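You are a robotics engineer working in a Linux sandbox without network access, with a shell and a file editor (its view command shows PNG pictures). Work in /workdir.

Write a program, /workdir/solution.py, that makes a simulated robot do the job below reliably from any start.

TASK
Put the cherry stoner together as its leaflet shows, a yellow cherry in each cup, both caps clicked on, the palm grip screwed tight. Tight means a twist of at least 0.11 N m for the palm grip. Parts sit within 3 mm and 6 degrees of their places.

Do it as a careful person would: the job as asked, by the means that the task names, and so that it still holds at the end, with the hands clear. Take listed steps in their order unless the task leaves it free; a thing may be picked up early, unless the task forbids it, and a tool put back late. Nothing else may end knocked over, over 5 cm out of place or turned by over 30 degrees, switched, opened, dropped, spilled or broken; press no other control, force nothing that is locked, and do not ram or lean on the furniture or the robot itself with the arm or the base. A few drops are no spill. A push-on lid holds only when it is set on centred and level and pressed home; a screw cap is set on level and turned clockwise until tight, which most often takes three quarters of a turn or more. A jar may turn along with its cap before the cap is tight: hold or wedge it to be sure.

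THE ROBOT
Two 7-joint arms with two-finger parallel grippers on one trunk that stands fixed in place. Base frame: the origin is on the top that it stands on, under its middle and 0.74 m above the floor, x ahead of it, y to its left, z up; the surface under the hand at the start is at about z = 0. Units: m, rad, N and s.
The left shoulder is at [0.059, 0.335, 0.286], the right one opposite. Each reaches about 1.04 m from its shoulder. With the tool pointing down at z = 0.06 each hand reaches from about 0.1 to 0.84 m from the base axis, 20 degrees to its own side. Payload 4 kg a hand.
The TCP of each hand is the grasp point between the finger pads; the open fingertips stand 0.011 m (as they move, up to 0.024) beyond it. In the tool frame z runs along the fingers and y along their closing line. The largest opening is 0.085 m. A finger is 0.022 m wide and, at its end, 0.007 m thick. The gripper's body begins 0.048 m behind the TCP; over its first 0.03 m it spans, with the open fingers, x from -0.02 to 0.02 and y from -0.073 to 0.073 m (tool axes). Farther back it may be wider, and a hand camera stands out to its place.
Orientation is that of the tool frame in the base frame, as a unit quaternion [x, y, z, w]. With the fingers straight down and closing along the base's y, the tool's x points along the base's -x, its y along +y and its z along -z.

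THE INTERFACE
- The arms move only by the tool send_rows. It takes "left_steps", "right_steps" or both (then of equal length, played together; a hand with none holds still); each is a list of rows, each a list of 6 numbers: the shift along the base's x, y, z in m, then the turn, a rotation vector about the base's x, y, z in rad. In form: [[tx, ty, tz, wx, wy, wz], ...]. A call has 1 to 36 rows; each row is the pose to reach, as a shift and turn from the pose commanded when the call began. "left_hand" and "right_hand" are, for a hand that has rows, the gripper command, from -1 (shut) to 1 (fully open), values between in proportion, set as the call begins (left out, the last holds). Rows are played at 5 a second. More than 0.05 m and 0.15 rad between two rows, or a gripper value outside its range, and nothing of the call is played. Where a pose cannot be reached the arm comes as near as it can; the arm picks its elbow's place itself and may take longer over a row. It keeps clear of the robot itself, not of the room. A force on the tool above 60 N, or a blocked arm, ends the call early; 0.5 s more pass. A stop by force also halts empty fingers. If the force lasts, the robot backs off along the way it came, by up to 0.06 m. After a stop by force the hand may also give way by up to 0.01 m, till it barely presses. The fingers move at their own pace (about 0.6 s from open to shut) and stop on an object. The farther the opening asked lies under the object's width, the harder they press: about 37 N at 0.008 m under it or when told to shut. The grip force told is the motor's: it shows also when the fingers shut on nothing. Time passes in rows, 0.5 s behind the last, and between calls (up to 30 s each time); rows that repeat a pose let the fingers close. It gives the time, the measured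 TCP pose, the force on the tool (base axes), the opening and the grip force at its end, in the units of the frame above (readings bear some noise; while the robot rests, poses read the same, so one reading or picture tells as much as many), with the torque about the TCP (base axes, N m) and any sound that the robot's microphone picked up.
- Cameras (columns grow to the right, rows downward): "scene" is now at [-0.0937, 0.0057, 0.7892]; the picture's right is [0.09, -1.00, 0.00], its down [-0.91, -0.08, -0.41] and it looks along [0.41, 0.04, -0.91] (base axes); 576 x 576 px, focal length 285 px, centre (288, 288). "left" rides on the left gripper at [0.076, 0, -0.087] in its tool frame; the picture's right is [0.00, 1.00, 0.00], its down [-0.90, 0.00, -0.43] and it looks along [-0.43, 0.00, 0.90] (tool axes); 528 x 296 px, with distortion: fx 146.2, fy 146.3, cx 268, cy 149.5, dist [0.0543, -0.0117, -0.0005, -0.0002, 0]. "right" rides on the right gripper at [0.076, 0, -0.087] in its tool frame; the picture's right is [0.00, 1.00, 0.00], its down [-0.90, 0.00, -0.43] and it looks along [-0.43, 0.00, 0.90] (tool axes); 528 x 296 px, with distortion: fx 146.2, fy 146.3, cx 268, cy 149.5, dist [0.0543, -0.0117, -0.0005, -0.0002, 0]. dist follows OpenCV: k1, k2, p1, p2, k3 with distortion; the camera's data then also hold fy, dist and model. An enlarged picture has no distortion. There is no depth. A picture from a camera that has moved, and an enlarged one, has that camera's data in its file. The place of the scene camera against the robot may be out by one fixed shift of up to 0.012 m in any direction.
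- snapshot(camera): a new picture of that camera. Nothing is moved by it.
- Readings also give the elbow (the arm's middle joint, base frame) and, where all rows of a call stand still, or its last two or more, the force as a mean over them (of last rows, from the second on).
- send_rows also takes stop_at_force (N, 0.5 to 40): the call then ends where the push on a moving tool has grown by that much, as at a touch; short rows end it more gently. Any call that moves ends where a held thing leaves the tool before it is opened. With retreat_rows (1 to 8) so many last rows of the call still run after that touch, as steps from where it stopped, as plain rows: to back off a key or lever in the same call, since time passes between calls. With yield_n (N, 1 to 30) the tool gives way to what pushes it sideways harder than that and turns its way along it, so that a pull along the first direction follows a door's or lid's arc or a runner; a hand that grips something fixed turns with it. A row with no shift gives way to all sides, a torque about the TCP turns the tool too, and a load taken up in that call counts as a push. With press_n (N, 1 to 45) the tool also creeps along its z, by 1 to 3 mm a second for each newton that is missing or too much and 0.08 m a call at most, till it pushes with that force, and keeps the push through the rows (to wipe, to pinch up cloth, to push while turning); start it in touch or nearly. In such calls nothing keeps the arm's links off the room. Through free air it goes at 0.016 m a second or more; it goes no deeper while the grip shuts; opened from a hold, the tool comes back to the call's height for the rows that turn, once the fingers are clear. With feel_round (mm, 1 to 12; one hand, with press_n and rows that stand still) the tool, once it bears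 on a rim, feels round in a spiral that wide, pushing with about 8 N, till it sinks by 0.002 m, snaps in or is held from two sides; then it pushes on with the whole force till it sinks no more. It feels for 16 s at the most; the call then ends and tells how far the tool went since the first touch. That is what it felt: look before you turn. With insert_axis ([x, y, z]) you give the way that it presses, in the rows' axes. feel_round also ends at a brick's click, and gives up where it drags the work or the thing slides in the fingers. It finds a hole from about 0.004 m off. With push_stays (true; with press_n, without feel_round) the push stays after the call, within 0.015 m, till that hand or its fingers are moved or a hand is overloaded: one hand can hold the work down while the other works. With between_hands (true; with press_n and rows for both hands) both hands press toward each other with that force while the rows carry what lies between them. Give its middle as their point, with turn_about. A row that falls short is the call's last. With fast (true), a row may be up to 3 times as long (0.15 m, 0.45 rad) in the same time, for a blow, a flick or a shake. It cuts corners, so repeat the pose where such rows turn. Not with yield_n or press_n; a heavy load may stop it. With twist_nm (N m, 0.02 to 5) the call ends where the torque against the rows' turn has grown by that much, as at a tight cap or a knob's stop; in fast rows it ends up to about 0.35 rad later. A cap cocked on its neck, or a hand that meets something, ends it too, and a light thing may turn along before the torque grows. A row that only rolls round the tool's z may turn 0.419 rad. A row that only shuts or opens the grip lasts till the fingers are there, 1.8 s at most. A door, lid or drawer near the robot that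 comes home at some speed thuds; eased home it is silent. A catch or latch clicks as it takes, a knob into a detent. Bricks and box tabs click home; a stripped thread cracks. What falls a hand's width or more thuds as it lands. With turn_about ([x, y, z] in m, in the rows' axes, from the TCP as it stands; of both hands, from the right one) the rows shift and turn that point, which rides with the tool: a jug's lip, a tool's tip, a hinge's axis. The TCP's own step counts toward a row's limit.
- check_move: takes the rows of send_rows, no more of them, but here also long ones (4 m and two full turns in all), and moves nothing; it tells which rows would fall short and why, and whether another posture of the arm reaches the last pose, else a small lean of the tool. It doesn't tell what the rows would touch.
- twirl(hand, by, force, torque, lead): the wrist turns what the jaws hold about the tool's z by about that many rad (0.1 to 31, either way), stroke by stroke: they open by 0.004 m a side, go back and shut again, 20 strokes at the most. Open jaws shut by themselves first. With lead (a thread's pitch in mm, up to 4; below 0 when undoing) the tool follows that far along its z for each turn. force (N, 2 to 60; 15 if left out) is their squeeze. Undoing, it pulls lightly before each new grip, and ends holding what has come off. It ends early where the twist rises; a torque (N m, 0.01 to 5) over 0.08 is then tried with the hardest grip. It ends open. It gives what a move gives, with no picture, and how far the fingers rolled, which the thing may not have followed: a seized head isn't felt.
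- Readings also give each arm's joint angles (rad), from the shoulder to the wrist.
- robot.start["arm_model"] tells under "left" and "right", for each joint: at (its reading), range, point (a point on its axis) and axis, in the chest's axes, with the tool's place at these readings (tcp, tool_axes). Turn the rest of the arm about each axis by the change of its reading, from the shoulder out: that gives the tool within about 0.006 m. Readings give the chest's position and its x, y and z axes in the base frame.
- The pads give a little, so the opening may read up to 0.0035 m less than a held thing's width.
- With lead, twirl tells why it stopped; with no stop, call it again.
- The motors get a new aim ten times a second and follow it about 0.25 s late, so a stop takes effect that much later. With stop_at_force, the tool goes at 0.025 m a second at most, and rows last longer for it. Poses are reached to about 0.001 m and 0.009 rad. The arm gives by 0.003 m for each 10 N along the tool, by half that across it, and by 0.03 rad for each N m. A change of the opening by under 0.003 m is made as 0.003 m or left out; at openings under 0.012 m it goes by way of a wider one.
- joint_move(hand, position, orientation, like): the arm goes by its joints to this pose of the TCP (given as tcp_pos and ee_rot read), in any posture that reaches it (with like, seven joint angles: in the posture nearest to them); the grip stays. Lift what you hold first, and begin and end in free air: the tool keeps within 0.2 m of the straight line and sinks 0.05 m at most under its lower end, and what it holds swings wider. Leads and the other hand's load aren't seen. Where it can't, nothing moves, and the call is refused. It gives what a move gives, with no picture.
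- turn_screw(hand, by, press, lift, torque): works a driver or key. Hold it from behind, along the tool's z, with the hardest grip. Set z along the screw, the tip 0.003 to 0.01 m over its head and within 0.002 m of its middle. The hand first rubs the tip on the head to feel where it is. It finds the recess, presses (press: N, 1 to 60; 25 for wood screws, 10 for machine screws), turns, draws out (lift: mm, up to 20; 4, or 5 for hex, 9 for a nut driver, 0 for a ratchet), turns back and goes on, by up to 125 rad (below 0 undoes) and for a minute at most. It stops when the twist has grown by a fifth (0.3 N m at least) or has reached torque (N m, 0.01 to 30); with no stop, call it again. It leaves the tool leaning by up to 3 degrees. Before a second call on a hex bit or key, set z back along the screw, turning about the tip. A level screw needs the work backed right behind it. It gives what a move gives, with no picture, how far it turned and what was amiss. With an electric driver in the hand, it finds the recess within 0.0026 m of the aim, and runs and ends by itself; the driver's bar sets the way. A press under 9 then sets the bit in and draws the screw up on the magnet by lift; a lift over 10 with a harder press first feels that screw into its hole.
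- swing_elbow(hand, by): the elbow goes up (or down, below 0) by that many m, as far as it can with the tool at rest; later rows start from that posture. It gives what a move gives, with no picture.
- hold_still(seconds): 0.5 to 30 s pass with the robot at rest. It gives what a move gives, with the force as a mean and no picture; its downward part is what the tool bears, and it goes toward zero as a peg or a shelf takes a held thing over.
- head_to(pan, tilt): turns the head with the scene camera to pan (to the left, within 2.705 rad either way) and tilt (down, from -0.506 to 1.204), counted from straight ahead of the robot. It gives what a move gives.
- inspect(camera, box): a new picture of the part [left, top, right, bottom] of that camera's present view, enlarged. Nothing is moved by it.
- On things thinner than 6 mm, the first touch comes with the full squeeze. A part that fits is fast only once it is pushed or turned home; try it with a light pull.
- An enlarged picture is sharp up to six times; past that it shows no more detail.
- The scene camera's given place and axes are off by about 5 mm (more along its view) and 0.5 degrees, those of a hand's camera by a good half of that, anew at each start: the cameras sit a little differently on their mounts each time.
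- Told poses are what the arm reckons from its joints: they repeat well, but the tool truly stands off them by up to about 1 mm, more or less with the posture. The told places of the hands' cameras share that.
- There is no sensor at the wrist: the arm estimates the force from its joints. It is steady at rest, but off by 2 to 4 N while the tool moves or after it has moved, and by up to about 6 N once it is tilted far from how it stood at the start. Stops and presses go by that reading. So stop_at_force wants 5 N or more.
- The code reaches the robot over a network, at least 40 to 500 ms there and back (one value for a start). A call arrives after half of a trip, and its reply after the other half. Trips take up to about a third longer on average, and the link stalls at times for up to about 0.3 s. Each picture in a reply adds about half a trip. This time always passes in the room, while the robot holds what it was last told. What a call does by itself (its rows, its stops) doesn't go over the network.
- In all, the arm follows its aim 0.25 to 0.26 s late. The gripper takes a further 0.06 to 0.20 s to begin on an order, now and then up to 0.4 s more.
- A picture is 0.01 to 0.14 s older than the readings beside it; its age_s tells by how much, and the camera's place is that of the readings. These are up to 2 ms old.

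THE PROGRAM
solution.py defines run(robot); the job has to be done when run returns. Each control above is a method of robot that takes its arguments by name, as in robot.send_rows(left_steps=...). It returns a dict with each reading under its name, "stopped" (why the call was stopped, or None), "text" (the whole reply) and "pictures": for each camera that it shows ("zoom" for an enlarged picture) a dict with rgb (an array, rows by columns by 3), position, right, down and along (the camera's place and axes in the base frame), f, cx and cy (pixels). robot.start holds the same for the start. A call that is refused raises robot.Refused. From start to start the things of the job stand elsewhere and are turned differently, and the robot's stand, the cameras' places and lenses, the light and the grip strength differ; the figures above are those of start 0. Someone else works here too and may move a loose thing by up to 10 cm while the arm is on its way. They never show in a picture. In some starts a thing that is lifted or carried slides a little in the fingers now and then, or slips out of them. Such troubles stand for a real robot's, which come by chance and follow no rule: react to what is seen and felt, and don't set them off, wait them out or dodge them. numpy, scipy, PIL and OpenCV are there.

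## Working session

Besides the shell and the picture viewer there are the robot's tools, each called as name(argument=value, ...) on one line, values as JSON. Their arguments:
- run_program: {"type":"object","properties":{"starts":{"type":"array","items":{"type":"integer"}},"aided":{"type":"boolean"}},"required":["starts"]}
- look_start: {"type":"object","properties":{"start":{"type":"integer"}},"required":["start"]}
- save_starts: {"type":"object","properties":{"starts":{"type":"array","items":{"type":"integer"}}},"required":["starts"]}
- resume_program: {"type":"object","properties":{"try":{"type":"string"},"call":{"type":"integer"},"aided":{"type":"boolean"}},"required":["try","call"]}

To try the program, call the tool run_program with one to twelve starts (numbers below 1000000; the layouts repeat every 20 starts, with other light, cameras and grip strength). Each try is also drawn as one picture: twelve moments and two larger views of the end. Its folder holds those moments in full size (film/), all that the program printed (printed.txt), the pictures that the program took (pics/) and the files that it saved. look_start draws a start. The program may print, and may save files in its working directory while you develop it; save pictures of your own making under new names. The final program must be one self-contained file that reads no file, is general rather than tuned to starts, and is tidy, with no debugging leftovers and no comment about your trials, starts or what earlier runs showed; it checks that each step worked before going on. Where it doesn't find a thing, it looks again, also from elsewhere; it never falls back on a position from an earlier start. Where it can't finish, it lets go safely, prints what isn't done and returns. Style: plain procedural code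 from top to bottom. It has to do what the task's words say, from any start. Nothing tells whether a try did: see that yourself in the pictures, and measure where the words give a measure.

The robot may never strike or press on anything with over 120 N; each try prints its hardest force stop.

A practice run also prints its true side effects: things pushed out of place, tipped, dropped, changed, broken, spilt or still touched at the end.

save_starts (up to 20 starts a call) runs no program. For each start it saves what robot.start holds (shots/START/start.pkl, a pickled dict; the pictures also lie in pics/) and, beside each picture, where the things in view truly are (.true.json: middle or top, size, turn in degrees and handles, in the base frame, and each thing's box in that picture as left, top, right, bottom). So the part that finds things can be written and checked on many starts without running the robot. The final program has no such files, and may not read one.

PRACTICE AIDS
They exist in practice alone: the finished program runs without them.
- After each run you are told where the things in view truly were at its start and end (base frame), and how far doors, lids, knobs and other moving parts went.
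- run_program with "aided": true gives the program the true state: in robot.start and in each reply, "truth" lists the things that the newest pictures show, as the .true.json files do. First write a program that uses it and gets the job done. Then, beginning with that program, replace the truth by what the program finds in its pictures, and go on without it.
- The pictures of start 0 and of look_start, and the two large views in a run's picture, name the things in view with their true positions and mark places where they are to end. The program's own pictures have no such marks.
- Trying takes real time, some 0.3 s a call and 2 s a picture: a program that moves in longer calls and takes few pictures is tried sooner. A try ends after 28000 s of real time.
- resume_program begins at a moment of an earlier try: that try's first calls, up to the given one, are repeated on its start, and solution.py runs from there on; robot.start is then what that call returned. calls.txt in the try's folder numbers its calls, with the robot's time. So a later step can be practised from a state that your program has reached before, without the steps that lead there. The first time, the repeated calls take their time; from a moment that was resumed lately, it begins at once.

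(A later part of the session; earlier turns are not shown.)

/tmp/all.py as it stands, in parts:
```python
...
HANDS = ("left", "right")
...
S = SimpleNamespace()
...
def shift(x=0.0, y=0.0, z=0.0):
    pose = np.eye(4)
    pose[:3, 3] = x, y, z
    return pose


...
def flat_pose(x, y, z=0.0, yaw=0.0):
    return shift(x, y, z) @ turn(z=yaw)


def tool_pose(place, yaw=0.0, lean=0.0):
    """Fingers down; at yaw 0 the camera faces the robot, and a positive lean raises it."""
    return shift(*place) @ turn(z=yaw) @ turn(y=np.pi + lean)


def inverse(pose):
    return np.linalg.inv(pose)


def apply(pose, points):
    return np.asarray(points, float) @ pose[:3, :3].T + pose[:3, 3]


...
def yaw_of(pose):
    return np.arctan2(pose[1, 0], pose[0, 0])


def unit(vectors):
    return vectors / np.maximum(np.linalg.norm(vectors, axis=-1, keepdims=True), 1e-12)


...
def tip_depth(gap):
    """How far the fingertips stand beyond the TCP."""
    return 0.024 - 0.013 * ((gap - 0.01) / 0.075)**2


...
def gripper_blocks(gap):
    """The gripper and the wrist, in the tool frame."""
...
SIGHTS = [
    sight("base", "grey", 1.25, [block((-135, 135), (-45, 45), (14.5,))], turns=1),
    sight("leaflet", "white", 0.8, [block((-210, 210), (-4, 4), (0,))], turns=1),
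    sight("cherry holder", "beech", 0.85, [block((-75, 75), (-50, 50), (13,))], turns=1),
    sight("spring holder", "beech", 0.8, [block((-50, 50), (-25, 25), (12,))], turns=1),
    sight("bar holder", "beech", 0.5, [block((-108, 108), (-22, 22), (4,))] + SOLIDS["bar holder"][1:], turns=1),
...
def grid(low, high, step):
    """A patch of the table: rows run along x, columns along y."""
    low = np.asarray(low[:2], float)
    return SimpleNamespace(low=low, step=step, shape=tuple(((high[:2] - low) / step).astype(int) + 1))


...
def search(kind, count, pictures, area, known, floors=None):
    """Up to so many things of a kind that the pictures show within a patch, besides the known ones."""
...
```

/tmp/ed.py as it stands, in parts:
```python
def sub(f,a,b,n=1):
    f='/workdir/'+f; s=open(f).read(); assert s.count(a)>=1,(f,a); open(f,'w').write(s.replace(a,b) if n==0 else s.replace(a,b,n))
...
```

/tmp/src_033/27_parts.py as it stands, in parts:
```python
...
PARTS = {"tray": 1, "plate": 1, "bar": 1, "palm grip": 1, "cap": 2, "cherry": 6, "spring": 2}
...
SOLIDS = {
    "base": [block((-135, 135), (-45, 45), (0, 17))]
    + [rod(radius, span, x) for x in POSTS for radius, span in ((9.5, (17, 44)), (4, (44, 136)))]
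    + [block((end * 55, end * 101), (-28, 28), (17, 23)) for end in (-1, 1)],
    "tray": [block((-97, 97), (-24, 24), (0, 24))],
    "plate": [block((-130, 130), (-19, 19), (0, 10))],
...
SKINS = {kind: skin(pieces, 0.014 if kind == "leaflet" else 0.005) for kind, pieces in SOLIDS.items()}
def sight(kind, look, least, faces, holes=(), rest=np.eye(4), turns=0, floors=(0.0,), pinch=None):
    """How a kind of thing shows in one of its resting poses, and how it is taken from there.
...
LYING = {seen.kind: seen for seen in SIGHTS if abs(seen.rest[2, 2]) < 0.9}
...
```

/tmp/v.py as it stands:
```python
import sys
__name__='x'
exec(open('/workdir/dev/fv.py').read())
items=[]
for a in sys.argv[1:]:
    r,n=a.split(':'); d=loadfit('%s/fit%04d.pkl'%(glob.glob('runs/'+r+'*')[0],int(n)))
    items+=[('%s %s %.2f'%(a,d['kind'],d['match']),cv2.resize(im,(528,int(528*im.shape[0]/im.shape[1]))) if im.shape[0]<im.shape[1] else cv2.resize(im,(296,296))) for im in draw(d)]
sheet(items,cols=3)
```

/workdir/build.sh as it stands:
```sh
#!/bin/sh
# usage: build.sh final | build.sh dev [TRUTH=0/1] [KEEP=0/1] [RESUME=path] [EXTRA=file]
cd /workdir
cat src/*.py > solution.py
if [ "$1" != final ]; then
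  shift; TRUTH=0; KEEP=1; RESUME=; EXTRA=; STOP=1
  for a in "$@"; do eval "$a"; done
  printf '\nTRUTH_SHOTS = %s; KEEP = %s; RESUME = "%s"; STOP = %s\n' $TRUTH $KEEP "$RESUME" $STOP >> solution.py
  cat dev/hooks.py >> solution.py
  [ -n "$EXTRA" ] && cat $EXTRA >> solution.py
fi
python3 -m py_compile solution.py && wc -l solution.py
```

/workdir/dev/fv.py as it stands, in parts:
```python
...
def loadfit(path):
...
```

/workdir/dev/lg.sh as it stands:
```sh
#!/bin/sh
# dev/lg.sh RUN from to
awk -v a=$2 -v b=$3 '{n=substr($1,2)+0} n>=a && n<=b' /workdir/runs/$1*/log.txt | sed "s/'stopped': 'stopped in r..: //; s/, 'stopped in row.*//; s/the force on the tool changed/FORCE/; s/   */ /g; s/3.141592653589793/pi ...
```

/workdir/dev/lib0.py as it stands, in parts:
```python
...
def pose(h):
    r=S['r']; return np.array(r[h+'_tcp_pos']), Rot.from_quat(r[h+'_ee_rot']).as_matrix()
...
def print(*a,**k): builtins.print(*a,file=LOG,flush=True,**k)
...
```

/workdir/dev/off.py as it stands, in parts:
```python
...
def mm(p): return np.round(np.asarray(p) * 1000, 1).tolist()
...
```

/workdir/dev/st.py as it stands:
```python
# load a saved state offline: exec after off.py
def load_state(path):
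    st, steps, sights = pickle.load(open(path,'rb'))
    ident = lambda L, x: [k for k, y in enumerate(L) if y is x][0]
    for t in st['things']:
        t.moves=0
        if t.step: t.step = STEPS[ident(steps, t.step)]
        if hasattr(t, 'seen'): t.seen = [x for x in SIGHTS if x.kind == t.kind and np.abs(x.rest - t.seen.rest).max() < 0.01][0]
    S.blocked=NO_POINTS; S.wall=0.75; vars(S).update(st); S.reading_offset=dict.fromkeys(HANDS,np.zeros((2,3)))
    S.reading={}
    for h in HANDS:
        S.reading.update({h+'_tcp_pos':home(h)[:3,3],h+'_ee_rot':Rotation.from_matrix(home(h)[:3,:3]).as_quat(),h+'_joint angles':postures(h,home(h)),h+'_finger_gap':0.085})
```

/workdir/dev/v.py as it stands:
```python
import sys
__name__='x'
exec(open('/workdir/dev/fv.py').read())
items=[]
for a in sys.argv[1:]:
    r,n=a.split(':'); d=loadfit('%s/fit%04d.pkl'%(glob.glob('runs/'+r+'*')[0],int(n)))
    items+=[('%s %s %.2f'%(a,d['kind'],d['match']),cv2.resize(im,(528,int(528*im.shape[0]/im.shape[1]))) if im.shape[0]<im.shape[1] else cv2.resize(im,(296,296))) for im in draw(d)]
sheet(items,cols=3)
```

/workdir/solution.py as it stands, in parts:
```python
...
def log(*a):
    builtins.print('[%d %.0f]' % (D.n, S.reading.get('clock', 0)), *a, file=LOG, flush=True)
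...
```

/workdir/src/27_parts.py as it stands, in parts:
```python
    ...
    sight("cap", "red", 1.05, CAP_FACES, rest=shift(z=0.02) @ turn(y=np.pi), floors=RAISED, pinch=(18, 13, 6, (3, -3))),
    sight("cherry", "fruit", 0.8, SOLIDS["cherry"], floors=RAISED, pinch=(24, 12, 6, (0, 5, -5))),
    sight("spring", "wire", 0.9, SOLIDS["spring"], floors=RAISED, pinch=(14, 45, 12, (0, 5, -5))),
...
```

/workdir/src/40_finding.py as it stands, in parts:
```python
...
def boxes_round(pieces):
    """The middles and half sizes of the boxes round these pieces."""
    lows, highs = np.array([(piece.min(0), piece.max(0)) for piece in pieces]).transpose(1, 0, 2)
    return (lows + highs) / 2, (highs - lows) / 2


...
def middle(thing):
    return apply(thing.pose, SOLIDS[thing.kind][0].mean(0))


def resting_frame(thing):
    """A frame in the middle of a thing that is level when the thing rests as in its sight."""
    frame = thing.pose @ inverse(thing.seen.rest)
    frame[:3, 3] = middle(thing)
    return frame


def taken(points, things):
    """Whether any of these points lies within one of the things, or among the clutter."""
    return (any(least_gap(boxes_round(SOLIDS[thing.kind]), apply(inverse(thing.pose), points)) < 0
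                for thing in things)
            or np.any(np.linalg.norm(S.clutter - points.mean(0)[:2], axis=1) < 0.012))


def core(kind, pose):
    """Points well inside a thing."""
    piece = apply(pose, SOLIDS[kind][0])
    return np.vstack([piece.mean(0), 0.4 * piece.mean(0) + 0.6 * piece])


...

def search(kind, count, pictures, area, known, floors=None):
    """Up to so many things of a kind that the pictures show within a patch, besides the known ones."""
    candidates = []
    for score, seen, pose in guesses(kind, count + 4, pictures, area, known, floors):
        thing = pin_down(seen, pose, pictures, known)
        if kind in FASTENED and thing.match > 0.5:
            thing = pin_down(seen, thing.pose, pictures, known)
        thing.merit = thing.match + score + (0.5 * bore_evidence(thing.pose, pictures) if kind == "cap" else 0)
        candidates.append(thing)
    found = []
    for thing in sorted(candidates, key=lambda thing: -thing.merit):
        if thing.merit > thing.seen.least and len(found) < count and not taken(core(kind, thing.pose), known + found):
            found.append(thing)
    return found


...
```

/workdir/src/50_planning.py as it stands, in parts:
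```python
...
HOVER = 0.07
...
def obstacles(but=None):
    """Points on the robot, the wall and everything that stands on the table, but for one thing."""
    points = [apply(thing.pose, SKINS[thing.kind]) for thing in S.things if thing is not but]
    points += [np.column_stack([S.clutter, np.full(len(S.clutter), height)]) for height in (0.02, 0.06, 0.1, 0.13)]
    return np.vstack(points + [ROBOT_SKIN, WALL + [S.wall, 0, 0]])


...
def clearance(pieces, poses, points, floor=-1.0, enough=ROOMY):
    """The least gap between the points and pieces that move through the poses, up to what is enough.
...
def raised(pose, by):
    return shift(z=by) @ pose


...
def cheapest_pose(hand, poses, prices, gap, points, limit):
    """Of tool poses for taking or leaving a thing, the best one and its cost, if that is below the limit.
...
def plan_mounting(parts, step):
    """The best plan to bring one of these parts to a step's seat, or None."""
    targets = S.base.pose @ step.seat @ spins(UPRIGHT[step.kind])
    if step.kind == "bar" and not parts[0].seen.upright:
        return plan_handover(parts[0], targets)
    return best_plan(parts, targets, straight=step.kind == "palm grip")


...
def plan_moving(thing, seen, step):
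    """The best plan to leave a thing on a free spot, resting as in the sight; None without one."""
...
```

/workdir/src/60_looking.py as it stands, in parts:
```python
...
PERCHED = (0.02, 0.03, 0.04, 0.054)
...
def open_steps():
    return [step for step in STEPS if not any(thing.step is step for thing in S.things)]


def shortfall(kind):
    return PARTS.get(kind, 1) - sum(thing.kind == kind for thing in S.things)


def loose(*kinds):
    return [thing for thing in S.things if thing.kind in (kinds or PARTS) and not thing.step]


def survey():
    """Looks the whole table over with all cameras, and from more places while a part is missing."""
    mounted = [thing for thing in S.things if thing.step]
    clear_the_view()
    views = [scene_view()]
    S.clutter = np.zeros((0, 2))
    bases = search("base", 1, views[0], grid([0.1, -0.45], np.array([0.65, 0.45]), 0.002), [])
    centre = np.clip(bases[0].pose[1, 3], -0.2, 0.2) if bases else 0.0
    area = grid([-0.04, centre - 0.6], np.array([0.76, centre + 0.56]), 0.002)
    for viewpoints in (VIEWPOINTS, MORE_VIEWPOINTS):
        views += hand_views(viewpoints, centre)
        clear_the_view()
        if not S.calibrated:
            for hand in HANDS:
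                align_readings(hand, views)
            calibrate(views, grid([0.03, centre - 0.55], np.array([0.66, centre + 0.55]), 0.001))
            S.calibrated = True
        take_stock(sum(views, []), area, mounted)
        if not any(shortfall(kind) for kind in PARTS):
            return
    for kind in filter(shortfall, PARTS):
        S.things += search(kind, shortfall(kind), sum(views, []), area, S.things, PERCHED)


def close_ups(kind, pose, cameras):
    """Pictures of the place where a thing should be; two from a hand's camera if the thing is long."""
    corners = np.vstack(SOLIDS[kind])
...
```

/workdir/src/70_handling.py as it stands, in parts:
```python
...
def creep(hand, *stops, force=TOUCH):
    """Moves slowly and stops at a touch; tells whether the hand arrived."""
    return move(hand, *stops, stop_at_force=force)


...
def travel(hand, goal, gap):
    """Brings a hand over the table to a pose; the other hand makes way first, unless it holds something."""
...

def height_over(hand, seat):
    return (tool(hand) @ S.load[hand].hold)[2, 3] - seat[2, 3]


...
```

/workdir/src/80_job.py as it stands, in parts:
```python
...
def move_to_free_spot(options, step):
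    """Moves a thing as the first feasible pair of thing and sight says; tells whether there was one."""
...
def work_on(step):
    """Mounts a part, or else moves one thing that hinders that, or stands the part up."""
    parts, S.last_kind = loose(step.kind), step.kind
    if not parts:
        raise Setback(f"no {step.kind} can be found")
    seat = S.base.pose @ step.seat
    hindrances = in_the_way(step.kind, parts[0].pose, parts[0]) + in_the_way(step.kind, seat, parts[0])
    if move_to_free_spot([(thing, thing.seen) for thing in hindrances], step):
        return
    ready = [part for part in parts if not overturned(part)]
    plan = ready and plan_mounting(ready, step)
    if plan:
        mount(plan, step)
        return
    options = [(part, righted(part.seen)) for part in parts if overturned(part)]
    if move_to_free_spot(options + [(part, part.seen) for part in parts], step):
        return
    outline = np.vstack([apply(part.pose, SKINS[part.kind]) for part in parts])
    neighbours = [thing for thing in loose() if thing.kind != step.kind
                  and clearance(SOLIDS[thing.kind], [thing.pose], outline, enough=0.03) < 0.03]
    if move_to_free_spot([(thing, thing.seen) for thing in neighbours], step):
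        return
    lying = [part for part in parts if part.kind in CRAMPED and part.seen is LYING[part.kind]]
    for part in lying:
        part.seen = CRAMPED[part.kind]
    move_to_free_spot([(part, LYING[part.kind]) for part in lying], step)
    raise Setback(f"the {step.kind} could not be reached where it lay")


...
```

```bash
cd /workdir && cat dev/det.py | head -40; cat > /tmp/t.py <<'E'
__name__='x'
exec(open('/workdir/dev/fv.py').read()); exec(open('/workdir/dev/st.py').read())
from multiprocessing import Pool
def one(a):
    run,fitn,st=a
    load_state(f'runs/{run}/state{st:04d}.pkl'); d=loadfit(f'runs/{run}/fit{fitn:04d}.pkl'); P=d['pictures']
    c=np.clip(S.base.pose[1,3],-.2,.2); area=grid([-0.04, c - 0.6], np.array([0.76, c + 0.56]), 0.002)
    for s in SIGHTS: s.least=0
    out=[]
    for kind in ('cherry','spring','cap','palm grip','tray','plate','bar'):
        F=search(kind,2,P,area,S.things)
        out.append((kind,[(round(float(t.merit),2),[int(v) for v in mm(t.pose[:2,3])]) for t in F]))
    return run,len(P),out
with Pool(2) as p:
    for r in p.map(one,[('035_start116',86,86),('035_start158',166,166),('034_start107',113,113),('034_start114',365,385)]): print(r)
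E
OMP_NUM_THREADS=1 python3 /tmp/t.py
```

```text
exec(open('/workdir/dev/off.py').read())
A=grid(np.array([0.0,-0.6]),np.array([0.75,0.65]),0.002)
def centre(kind,pose):
    p=np.vstack(SOLIDS[kind]); return apply(pose,(p.min(0)+p.max(0))/2)
for s in map(int,sys.argv[1:]):
    P=sum(survey(s),[]); S.clutter=np.zeros((0,2)); known=[]; out=[]; t0=time.time()
    for k in ('base','tray','plate','leaflet','bar','clutter','cherry holder','spring holder','bar holder','palm grip','cap','cherry','spring'):
        if k=='clutter':
            S.clutter=find_clutter(P,A,known); out.append('clutter %d y%s'%(len(S.clutter),mm(np.percentile(S.clutter[:,1],[0,100])) if len(S.clutter) else '')); continue
        if k=='bar holder' and [t for t in known if t.kind=='bar' and t.pose[2,2]>.9]: continue
        T=[t for t in TRUTH[s%20] if t['kind']=={'palm grip':'grip'}.get(k,k)]
        n=PARTS.get(k,1); F=search(k,n+1,without(P,known) if 'holder' in k else P,A,known); known+=F[:n]; o=[]
        for i,f in enumerate(F):
            c=centre(k,f.pose); e=min([(c-t['centre']) for t in T]+[np.ones(3)],key=np.linalg.norm); d=np.linalg.norm(e)*1000
            o.append(('x' if i>=n else '')+'%d'%(f.merit*100)+('L' if f.pose[2,2]<.5 else '')+('' if i>=n and d>10 or d<2.5 or not T else '(%.0f %.0f %.0f)'%tuple(e*1000) if d<20 else '(@%d,%d)'%tuple(c[:2]*1000)))
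        out.append(k[:2]+k.split()[-1][:1]+' '+' '.join(o)+(' MISSING' if len(F)<n else ''))
    print(s,'%.0fs'%(time.time()-t0),'; '.join(out),flush=True)
    pickle.dump((known,S.clutter),open(f'/tmp/world{s}.pkl','wb'))Traceback (most recent call last):
  File "/tmp/t.py", line 15, in <module>
    for r in p.map(one,[('035_start116',86,86),('035_start158',166,166),('034_start107',113,113),('034_start114',365,385)]): print(r)
             ~~~~~^^^^^^^^^^^^^^^^^^^^^^^^^^^^^^^^^^^^^^^^^^^^^^^^^^^^^^^^^^^^^^^^^^^^^^^^^^^^^^^^^^^^^^^^^^^^^^^^^^^^^^^^^
    return self._map_async(func, iterable, mapstar, chunksize).get()
           ~~~~~~~~~~~~~~~~~~~~~~~~~~~~~~~~~~~~~~~~~~~~~~~~~~~~~~~^^
    raise self._value
    put(task)
    ~~~^^^^^^
    self._send_bytes(_ForkingPickler.dumps(obj))
                     ~~~~~~~~~~~~~~~~~~~~~^^^^^
    cls(buf, protocol).dump(obj)
    ~~~~~~~~~~~~~~~~~~~~~~~^^^^^
_pickle.PicklingError: Can't pickle <function one at 0x7f5d4f093740>: import of module 'x' failed
```

```bash
cd /workdir && python3 - <<'E'
s=open('/tmp/t.py').read()
s=s.replace("with Pool(2) as p:\n    for r in p.map(one,","if 1:\n    for r in map(one,")
open('/tmp/t.py','w').write(s)
E
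python3 /tmp/t.py
```

```text
('035_start116', 72, [('cherry', [(0.75, [308, 354]), (0.32, [-39, -115])]), ('spring', [(0.54, [-22, 40]), (0.53, [743, 486])]), ('cap', [(0.56, [772, -84])]), ('palm grip', [(0.68, [573, -643]), (0.64, [-43, 134])]), ('tray', [(0.17, [436, 193])]), ('plate', [(0.48, [166, -45]), (0.43, [566, -613])]), ('bar', [(0.64, [188, -48]), (0.45, [549, -630])])])
('035_start158', 40, [('cherry', [(0.43, [761, -226]), (0.41, [159, -553])]), ('spring', [(0.73, [695, -620]), (0.68, [651, -291])]), ('cap', [(0.8, [742, 27]), (0.5, [736, -423])]), ('palm grip', [(0.7, [462, -613]), (0.67, [189, -578])]), ('tray', []), ('plate', [(0.4, [469, -627])]), ('bar', [(0.73, [208, -13]), (0.71, [134, -94])])])
('034_start107', 40, [('cherry', [(0.36, [263, -545]), (0.34, [-37, 170])]), ('spring', [(0.67, [724, 465]), (0.61, [565, 540])]), ('cap', [(0.48, [734, -328]), (0.47, [743, -347])]), ('palm grip', [(0.86, [571, -641]), (0.65, [578, -620])]), ('tray', []), ('plate', [(0.39, [565, -621]), (0.35, [609, -600])]), ('bar', [(0.44, [-40, 411]), (0.44, [545, -630])])])
('034_start114', 40, [('cherry', [(0.4, [-41, 168]), (0.3, [261, -548])]), ('spring', [(0.67, [747, -587]), (0.64, [752, -393])]), ('cap', [(0.46, [750, -365]), (0.44, [747, -326])]), ('palm grip', [(0.77, [574, -637]), (0.51, [-44, -471])]), ('tray', []), ('plate', [(0.49, [567, -626])]), ('bar', [(0.6, [398, -45]), (0.39, [546, -626])])])
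```

```bash
cd /workdir && python3 - <<'E'
exec(open('/tmp/ed.py').read())
sub('src/27_parts.py','sight("cherry", "fruit", 0.8,','sight("cherry", "fruit", 0.6,')
sub('src/40_finding.py','def search(kind, count, pictures, area, known, floors=None):','def search(kind, count, pictures, area, known, floors=None, leeway=0.0):')
sub('src/40_finding.py','''        if thing.merit > thing.seen.least and len(found) < count and not taken(core(kind, thing.pose), known + found):
            found.append(thing)
    return found
''','''        if thing.merit > thing.seen.least - leeway and not taken(core(kind, thing.pose), known + found):
            found.append(thing)
    return found[:count]
''')
sub('src/60_looking.py','''    for kind in filter(shortfall, PARTS):
        S.things += search(kind, shortfall(kind), sum(views, []), area, S.things, PERCHED)
''','''    for kind in filter(shortfall, PARTS):
        S.things += search(kind, shortfall(kind), sum(views, []), area, S.things, PERCHED)
        if kind == S.last_kind and not loose(kind):
            area_at_hand = grid([0.03, centre - 0.43], np.array([S.wall - 0.03, centre + 0.43]), 0.002)
            S.things += search(kind, 1, sum(views, []), area_at_hand, S.things, leeway=0.2)
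''')
open('src/50_planning.py','a').write('''def crowding(kind, pose, points):
    """How many of the points lie close around a thing."""
    centre, half = boxes_round([np.vstack(SOLIDS[kind])])
    return (np.abs(apply(inverse(pose), points) - centre) < half + 0.03).all(1).sum()


def plan_push(part):
    """The best plan to shove a part into more room with the shut fingers, or None."""
    points, outline = obstacles(but=part), apply(part.pose, SKINS[part.kind])
    floor = outline[:, 2].min()
    points = points[points[:, 2] > floor + 0.002]
    plans = []
    for quarter, length, hand in itertools.product(range(4), (0.04, 0.07, 0.1), HANDS):
        frame = flat_pose(*middle(part)[:2], floor, yaw_of(resting_frame(part)) + quarter * np.pi / 2)
        slides = np.array([shift(*by * frame[:3, 0]) for by in np.linspace(0.005, length, 20)])
        x, y, _ = apply(slides[-1], middle(part))
        relief = crowding(part.kind, part.pose, points) - crowding(part.kind, slides[-1] @ part.pose, points)
        if (relief <= 0 or x < 0.1 or abs(y - S.base.pose[1, 3]) > 0.36
                or clearance(SOLIDS[part.kind], slides @ part.pose, points) < -0.002):
            continue
        behind = [apply(inverse(frame), outline)[:, 0].min() - 0.018, 0, 0.003 + tip_depth(0)]
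        poses = np.array([frame @ tool_pose(behind, yaw) for yaw in np.arange(4) * np.pi / 2])
        first, cost = cheapest_pose(hand, poses, np.array([0, 1, 0, 1]), 0.0, np.vstack([points, outline]), 8.0)
        if first is not None and clearance(gripper_blocks(0), slides @ first, points) > 0.002:
            plans.append(SimpleNamespace(hand=hand, first=first, last=slides[-1] @ first, cost=cost - np.log(relief)))
    return min(plans, key=lambda plan: plan.cost, default=None)


''')
sub('src/70_handling.py','''def height_over(''','''def push(plan):
    hand = plan.hand
    S.last_try = hand, plan.first
    travel(hand, raised(plan.first, HOVER), 0.0)
    if creep(hand, plan.first):
        creep(hand, plan.last, force=12)
        creep(hand, shift(*0.006 * unit(plan.first[:3, 3] - plan.last[:3, 3])) @ S.aim[hand])
    creep(hand, raised(S.aim[hand], HOVER))


def height_over(''')
sub('src/80_job.py','''    move_to_free_spot([(part, LYING[part.kind]) for part in lying], step)
''','''    if not move_to_free_spot([(part, LYING[part.kind]) for part in lying], step):
        plan = next(filter(None, map(plan_push, parts)), None)
        if plan:
            push(plan)
''')
E
cat > /tmp/t.py <<'E'
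exec(open('/workdir/dev/off.py').read()); exec(open('/workdir/dev/st.py').read())
load_state('runs/035_start158/state0182.pkl')
part=loose('plate')[0]
t=time.time(); p=plan_push(part); print(time.time()-t, p and (p.hand,mm(p.first[:3,3]),mm(p.last[:3,3]),np.degrees(yaw_of(p.first)),p.cost))
part.pose=shift(*(p.last-p.first)[:3,3]*0.93)@part.pose
q=plan_mounting([part],open_steps()[0]); print(q and (q.hand,q.way.style,q.cost))
q=plan_moving(part,part.seen,open_steps()[0]); print(q and (q.hand,q.way.style,q.cost))
E
python3 /tmp/t.py;  sh dev/lg.sh 035_start158 166 182 150 | grep -v "hand=1.0"
```

```text
0.3292355537414551 ('right', [183.0, 104.0, 26.8], [180.9, 4.0, 26.8], np.float64(178.80866704703064), np.float64(-3.325410697419958))
('left', (-48, 0, 0), np.float64(2.303003140862439))
('left', (-48, 0, 0), np.float64(4.20625550192883))
[166 204] confirm base match 0.90 moved [-0.4, 0.1, -0.1] turned [0.0, 0, 0.0] (40 pics to #110)
[166 204] in_place True tray match 0.91 moved [1.2, 0.4, 0.9] turned [0.0, 0, 0.0] (40 pics to #110)
[166 204] stock missing [] mounted 1 28.4s clutter 106 wall 0.646 [('base', [257, -20, 0], 1.74), ('plate', [179, -43, 0], 1.73), ('leaflet', [453, -1
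[166 204] WORK plate [0.0, 0.0, 44.0]
[166 204] plan cherry right cost 0.80 (0, 0, 0) gap 42.0 from [134.7, 108.0, 0.0] to [424.0, -288.5, 29.5]
[167 242] rows right 34 hand=-0.01 -> [134.7, 108.0, 219.8] gap 42.4 F [-0.6, 0.0, 0.5] 
[168 248] rows right 3 stop=8.0 -> [134.9, 108.3, 99.2] gap 42.4 F [-1.7, 0.7, 1.2] 
[169 248] confirm cherry match 0.82 moved [0.4, -0.1, 0.1] turned [0, 0.0, 0.0] (1 pics to #111)
[170 251] rows right 3 stop=8.0 -> [134.9, 107.4, 28.7] gap 42.4 F [-0.9, -1.3, -0.1] 
[171 251] confirm cherry match 0.82 moved [-0.5, 0.5, -0.3] turned [0, 0.0, 0.0] (1 pics to #112)
[172 253] rows right 1 hand=-0.55 -> [134.9, 107.6, 29.2] gap 22.3 F [-0.9, -1.2, 0.2] 
[173 253] grip cherry match 0.62 moved [-0.7, 0.6, -0.1] turned [0.0, 0.0, 0.0] (1 pics to #113)
[174 256] rows right 2 stop=15 -> [135.2, 108.3, 99.0] gap 22.3 F [-0.4, 0.8, -1.1] 
[175 262] rows right 28 -> [424.4, -288.6, 159.5] gap 22.3 F [-0.3, -1.9, -0.3] 
[176 266] rows right 2 stop=8.0 -> [423.9, -288.7, 98.7] gap 22.3 F [0.1, -1.1, 0.9] 
[177 268] rows right 2 stop=8.0 -> [423.7, -288.2, 38.4] gap 22.3 F [0.1, -0.9, 1.0] 
[177 268] feel to [424.0, -288.5, 29.5]
[178 270] rows right 6 stop=6.0 -> [424.1, -288.1, 29.4] gap 22.3 F [0.7, -1.1, 0.4] 
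[179 271] rows right 1 hand=-0.22 -> [424.0, -288.1, 29.3] gap 33.1 F [0.8, -1.1, 0.6] 
[180 275] rows right 2 stop=8.0 -> [423.6, -288.5, 99.3] gap 33.1 F [0.0, 0.1, 0.1] 
[182 275] confirm cherry match 0.86 moved [-1.1, 1.3, 0.3] turned [0.0, 0.0, 0] (2 pics to #115)
[182 275] WORK plate [0.0, 0.0, 44.0]
[182 275] PRINT Setback: the plate could not be reached where it lay.
```

```bash
cd /workdir && ./build.sh dev TRUTH=0 STOP=6 RESUME=/workdir/runs/035_start158/state0182.pkl
```

```text
1979 solution.py
```

resume_program(try="runs/035_start158", call=182, aided=true)

```text
start 158: the program ran to its end; ended at 1015 s after 357 calls; force stops 0; side effects: none; picture: runs/036_start158/film.png
truly, at the start (base frame, m): stone tray middle [0.348, 0.245, 0.012], turned -90.0 degrees; cup plate middle [0.171, -0.102, 0.005], turned -92.0 degrees; yellow cherry middle [0.457, 0.232, 0.012], turned -103.0 degrees; yellow cherry middle [0.273, 0.138, 0.012], turned 3.0 degrees; yellow cherry middle [0.172, -0.011, 0.022], turned 38.0 degrees; yellow cherry middle [0.136, 0.109, 0.012], turned 147.0 degrees; yellow cherry middle [0.418, 0.151, 0.012], turned 179.0 degrees; yellow cherry middle [0.529, 0.266, 0.012], turned 83.0 degrees; return spring middle [0.18, -0.091, 0.038], turned -177.0 degrees; return spring middle [0.329, -0.14, 0.028], turned -70.0 degrees; punch bar middle [0.095, -0.114, 0.012], turned 87.0 degrees; post cap middle [0.394, -0.17, 0.01], turned 27.0 degrees; post cap middle [0.346, -0.181, 0.01], turned -30.0 degrees; palm grip middle [0.412, -0.396, 0.017], turned -129.0 degrees; cherry stoner leaflet middle [0.547, -0.02, 0.133], turned -90.0 degrees; punch bar holder middle [0.373, -0.02, 0.023], turned -90.0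 degrees
truly, at the end (base frame, m): stone tray middle [0.258, -0.02, 0.029], turned -90.0 degrees; cup plate middle [0.258, -0.02, 0.049], turned -90.0 degrees; yellow cherry middle [0.258, -0.068, 0.063], turned -71.0 degrees; yellow cherry middle [0.257, 0.06, 0.063], turned 12.0 degrees; yellow cherry middle [0.258, 0.028, 0.063], turned 128.0 degrees; yellow cherry middle [0.258, -0.004, 0.063], turned 41.0 degrees; yellow cherry middle [0.258, -0.1, 0.063], turned -76.0 degrees; yellow cherry middle [0.258, -0.036, 0.063], turned -37.0 degrees; return spring middle [0.258, -0.135, 0.082], turned -117.0 degrees; return spring middle [0.258, 0.097, 0.082], turned -70.0 degrees; punch bar middle [0.258, -0.02, 0.107], turned 90.0 degrees; post cap middle [0.258, -0.136, 0.133], turned -58.0 degrees; post cap middle [0.258, 0.096, 0.133], turned -71.0 degrees; palm grip middle [0.258, -0.02, 0.139], turned -38.0 degrees; blue chive pot middle [0.338, -0.535, 0.057], turned -90.0 degrees; herb planter leaflet middle [0.547, -0.76, 0.133], turned -90.0 degrees
Setback: the plate could not be reached where it lay.
```

```bash
cd /workdir && sh dev/lg.sh 035_start110 396 411 150 | grep -v "hand=1.0"; sh dev/lg.sh 035_start117 430 441 150 | grep -v "hand=1.0\|in_place"; echo; sh dev/lg.sh 035_start121 254 262 150 | grep -v "hand=1.0\|in_place";  sh dev/lg.sh 035_start121 309 330 150 | grep -v "hand=1.0\|in_place"
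```

```text
[398 614] examined [486.2, -115.2, 9.0, 20.2, 88.3, -20.2] 
[398 614] WORK cap [116.0, 0.0, 123.0]
[398 614] plan cap right cost 3.17 (4.5, -24, pi) gap 36.0 from [486.2, -115.2, 9.0] to [557.0, -140.2, 21.8]
[399 619] rows right 8 hand=-0.15 -> [531.8, -136.6, 99.9] gap 36.0 F [-2.0, 1.9, -0.2] 
[400 620] rows right 1 stop=8.0 -> [531.9, -136.4, 92.6] gap 36.0 F [-1.5, 2.5, 2.8] 
[401 620] confirm cap match 0.82 moved [0.3, 0.0, -0.2] turned [0, 0, 0.3] (1 pics to #220)
[402 624] rows right 3 stop=8.0 -> [506.1, -124.9, 27.8] gap 36.0 F [-1.8, 2.4, 2.0] 
[403 624] confirm cap match 0.69 moved [0.7, -0.5, -0.3] turned [0.0, 0.0, 0.3] (1 pics to #221)
[404 625] rows right 1 hand=-1.0 -> [506.3, -125.1, 27.9] gap 17.3 F [-1.6, 2.0, 1.6] 
[405 625] grip cap match 0.64 moved [0, -0.2, 0.0] turned [0.0, 0.0, 0.0] (1 pics to #222)
[406 628] rows right 2 stop=15 -> [523.1, -132.4, 94.8] gap 17.3 F [-1.3, 1.4, -0.5] 
[407 634] rows right 23 -> [557.1, -140.2, 115.1] gap 17.3 F [-2.8, 1.6, 0.4] sw 0.88 
[408 636] rows right 1 stop=8.0 -> [557.5, -140.0, 91.7] gap 17.3 F [-1.7, -0.3, -0.7] sw 0.89 
[409 639] rows right 2 stop=8.0 -> [553.9, -142.0, 83.2] gap 17.3 F [-3.1, 1.3, -0.1] sw 0.89 {the arm was blocked (forearm o', 'hardest press of base
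[410 640] rows right 1 stop=8.0 -> [557.3, -140.3, 92.2] gap 17.3 F [-3.0, 0.6, -1.0] sw 0.89 {'hardest press of base, trunk or arm so f': '69 N'}
[410 640] PRINT Setback: there is no room for the cap.
[411 646] rows right 26 -> [510.0, -83.7, 114.3] gap 17.3 F [-1.8, 1.1, 0.6] {'hardest press of base, trunk or arm so f': '69 N'}
[430 644] rows left 13 stop=6.0 -> [357.5, -134.2, 181.8] gap 14.5 F [0.0, 2.1, -1.9] 
[431 648] rows left 2 stop=8 -> [357.4, -134.3, 110.1] gap 14.5 F [-0.3, 1.7, 3.4] 
[432 649] rows left 1 hand=-0.46 -> [357.4, -134.3, 110.0] gap 23.2 F [-0.2, 1.9, 2.9] 
[433 652] rows left 2 stop=8.0 -> [357.4, -134.3, 180.3] gap 23.2 F [-0.6, 2.2, 0.9] 
[435 652] WORK spring [116.0, 0.0, 54.0]
[435 652] plan spring right cost 3.05 (15, 35, 0) gap 32.0 from [429.1, -213.4, 7.0] to [370.3, 80.1, 107.9]
[437 664] rows right 13 hand=-0.25 -> [425.7, -250.7, 100.2] gap 31.9 F [2.2, 1.8, 1.8] 
[438 665] rows right 1 stop=8.0 -> [425.6, -251.1, 85.3] gap 31.9 F [1.2, 2.5, 1.9] 
[439 665] confirm spring match 0.56 moved [1.0, -0.6, 0.1] turned [0.0, 0.0, 1.0] (1 pics to #269)
[440 668] rows right 3 stop=8.0 -> [430.6, -211.8, 28.3] gap 31.9 F [1.4, 1.6, 2.9] 
[441 668] confirm FAILED spring match 0.28 moved [-0.1, 0.5, 0.2] turned [0.0, 0, -0.2] (1 pics to #270)
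[441 668] PRINT Setback: the spring is not where it was.

[254 420] rows right 2 stop=8.0 -> [324.0, -91.3, 179.5] gap 23.1 F [-1.4, -1.1, -0.5] 
[256 420] WORK spring [116.0, 0.0, 54.0]
[256 420] plan spring right cost 1.72 (15, -45, pi) gap 32.0 from [158.0, -126.3, 7.0] to [312.7, 125.1, 110.4]
[257 424] rows right 17 hand=-0.25 -> [177.4, -22.3, 175.1] gap 32.5 F [0.5, -0.2, 0.6] 
[258 429] rows right 3 stop=8.0 -> [177.1, -22.9, 76.3] gap 32.5 F [1.2, -1.8, 1.6] 
[259 429] confirm spring match 0.57 moved [0.8, -0.7, -0.1] turned [0.0, 0, -1.0] (1 pics to #134)
[260 433] rows right 3 stop=8.0 -> [169.4, -72.4, 26.5] gap 32.5 F [-0.3, -1.4, 0.5] 
[261 433] confirm FAILED spring match 0.01 moved [-1.1, 0.3, -0.1] turned [0.0, 0, -0.2] (1 pics to #135)
[261 433] PRINT Setback: the spring is not where it was.
[262 435] rows right 2 stop=8.0 -> [176.4, -37.5, 62.4] gap 32.5 F [0.7, -2.5, 0.6] 
[311 467] confirm base match 0.87 moved [-0.2, -0.3, 0.4] turned [0.0, 0, 0.1] (40 pics to #175)
[311 467] stock missing [] mounted 9 21.7s clutter 98 wall 0.696 [('base', [307, 27, 0], 1.73), ('leaflet', [486, -8, 0], 1.11), ('bar', [415, 10, 9],
[311 467] WORK spring [116.0, 0.0, 54.0]
[311 467] plan spring left cost 3.60 (15, -24, pi) gap 32.0 from [190.9, -46.3, 7.0] to [322.3, 159.1, 104.7]
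[312 496] rows left 29 hand=-0.25 -> [185.5, -68.5, 114.8] gap 31.7 F [1.0, 0.0, -2.6] 
[313 497] rows left 1 stop=8.0 -> [185.5, -69.2, 92.5] gap 31.7 F [1.3, 0.6, -1.2] 
[314 497] confirm spring match 0.72 moved [-0.4, 1.3, 0.2] turned [0.0, 0, 0.0] (1 pics to #176)
[315 501] rows left 3 stop=8.0 -> [191.7, -39.4, 27.8] gap 31.7 F [2.2, -0.1, -1.7] 
[316 501] confirm spring match 0.80 moved [0.3, 0.6, -0.1] turned [0.0, 0, -0.9] (1 pics to #177)
[317 502] rows left 1 hand=-1.0 -> [191.8, -39.5, 28.4] gap 14.0 F [3.0, 0.1, -1.9] 
[318 502] grip spring match 0.65 moved [-0.3, -0.4, -0.2] turned [0, 0.0, 0] (1 pics to #178)
[319 506] rows left 2 stop=15 -> [188.0, -58.0, 94.9] gap 14.0 F [1.1, -0.5, -1.2] 
[320 510] rows left 17 -> [322.6, 159.5, 210.7] gap 14.0 F [-0.7, 2.0, -1.2] sw 1.15 
[322 510] look_at_load FAILED spring match 0.14 moved [0.5, 0.4, -0.5] turned [0.0, 0, 0.0] (2 pics to #180)
[322 510] PRINT Setback: the spring cannot be made out in the fingers.
[323 516] rows left 28 -> [407.5, 255.0, 174.8] gap 14.0 F [0.8, -0.5, 0.2] 
[324 520] rows left 2 stop=8.0 -> [407.2, 255.3, 97.9] gap 14.0 F [-0.4, 1.1, 0.4] 
[325 522] rows left 2 stop=8.0 -> [407.8, 255.5, 73.6] gap 14.0 F [0.1, 2.4, 0.0] {FORCE '
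[326 524] rows left 1 stop=8.0 -> [407.1, 255.8, 98.0] gap 14.0 F [-0.1, 0.3, -0.7] 
[327 530] rows left 26 -> [194.4, -5.2, 204.8] gap 14.0 F [2.1, 0.4, -1.0] 
[328 535] rows left 3 stop=8.0 -> [194.6, -5.2, 97.5] gap 14.0 F [1.2, 0.1, -1.6] 
[329 537] rows left 2 stop=8.0 -> [195.0, -6.5, 70.1] gap 14.0 F [0.5, 0.7, -0.9] {FORCE '
[330 538] rows left 1 stop=8.0 -> [193.6, -4.9, 98.9] gap 14.0 F [0.8, 0.5, -1.2] 
```

```bash
cd /workdir && grep "^\[409 " runs/035_start110/log.txt | cut -c100-600; sh dev/lg.sh 035_start121 331 345 130 | grep -v "hand=1.0\|in_place"; python3 dev/v.py 035_start121:318 035_start121:322 035_start117:441 035_start117:439; grep -l "hardest press" runs/0[23]*/log.txt
```

```text
stopped': 'stopped in r..: the arm was blocked (forearm o', 'hardest press of base, trunk or arm so f': '69 N', 'stopped in row 2 (right hand)': 'the arm was blocked (forearm on something outside); the commanded pose is now th'}
[331 543] rows left 17 -> [429.2, 315.9, 190.1] gap 14.0 F [0.4, 1.3, -1.7] 
[332 547] rows left 2 stop=8.0 -> [429.2, 314.7, 97.7] gap 14.0 F [1.6, 0.6, -0.9] 
[333 549] rows left 2 stop=8.0 -> [430.6, 314.8, 65.4] gap 14.0 F [0.1, 1.5, -0.7] {FORCE '
[334 551] rows left 1 stop=8.0 -> [428.6, 314.7, 98.0] gap 14.0 F [0.5, 1.1, -1.2] 
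[335 555] rows left 2 stop=8.0 -> [427.1, 314.3, 30.7] gap 14.0 F [1.8, -0.1, -0.1] {FORCE '
[336 556] rows left 1 hand=-0.46 -> [428.1, 314.1, 30.6] gap 23.1 F [2.1, 0.3, -0.7] 
[337 559] rows left 2 stop=8.0 -> [455.4, 306.3, 95.2] gap 23.1 F [0.8, 0.3, -0.8] 
runs/022_start53/log.txt
runs/035_start110/log.txt
```

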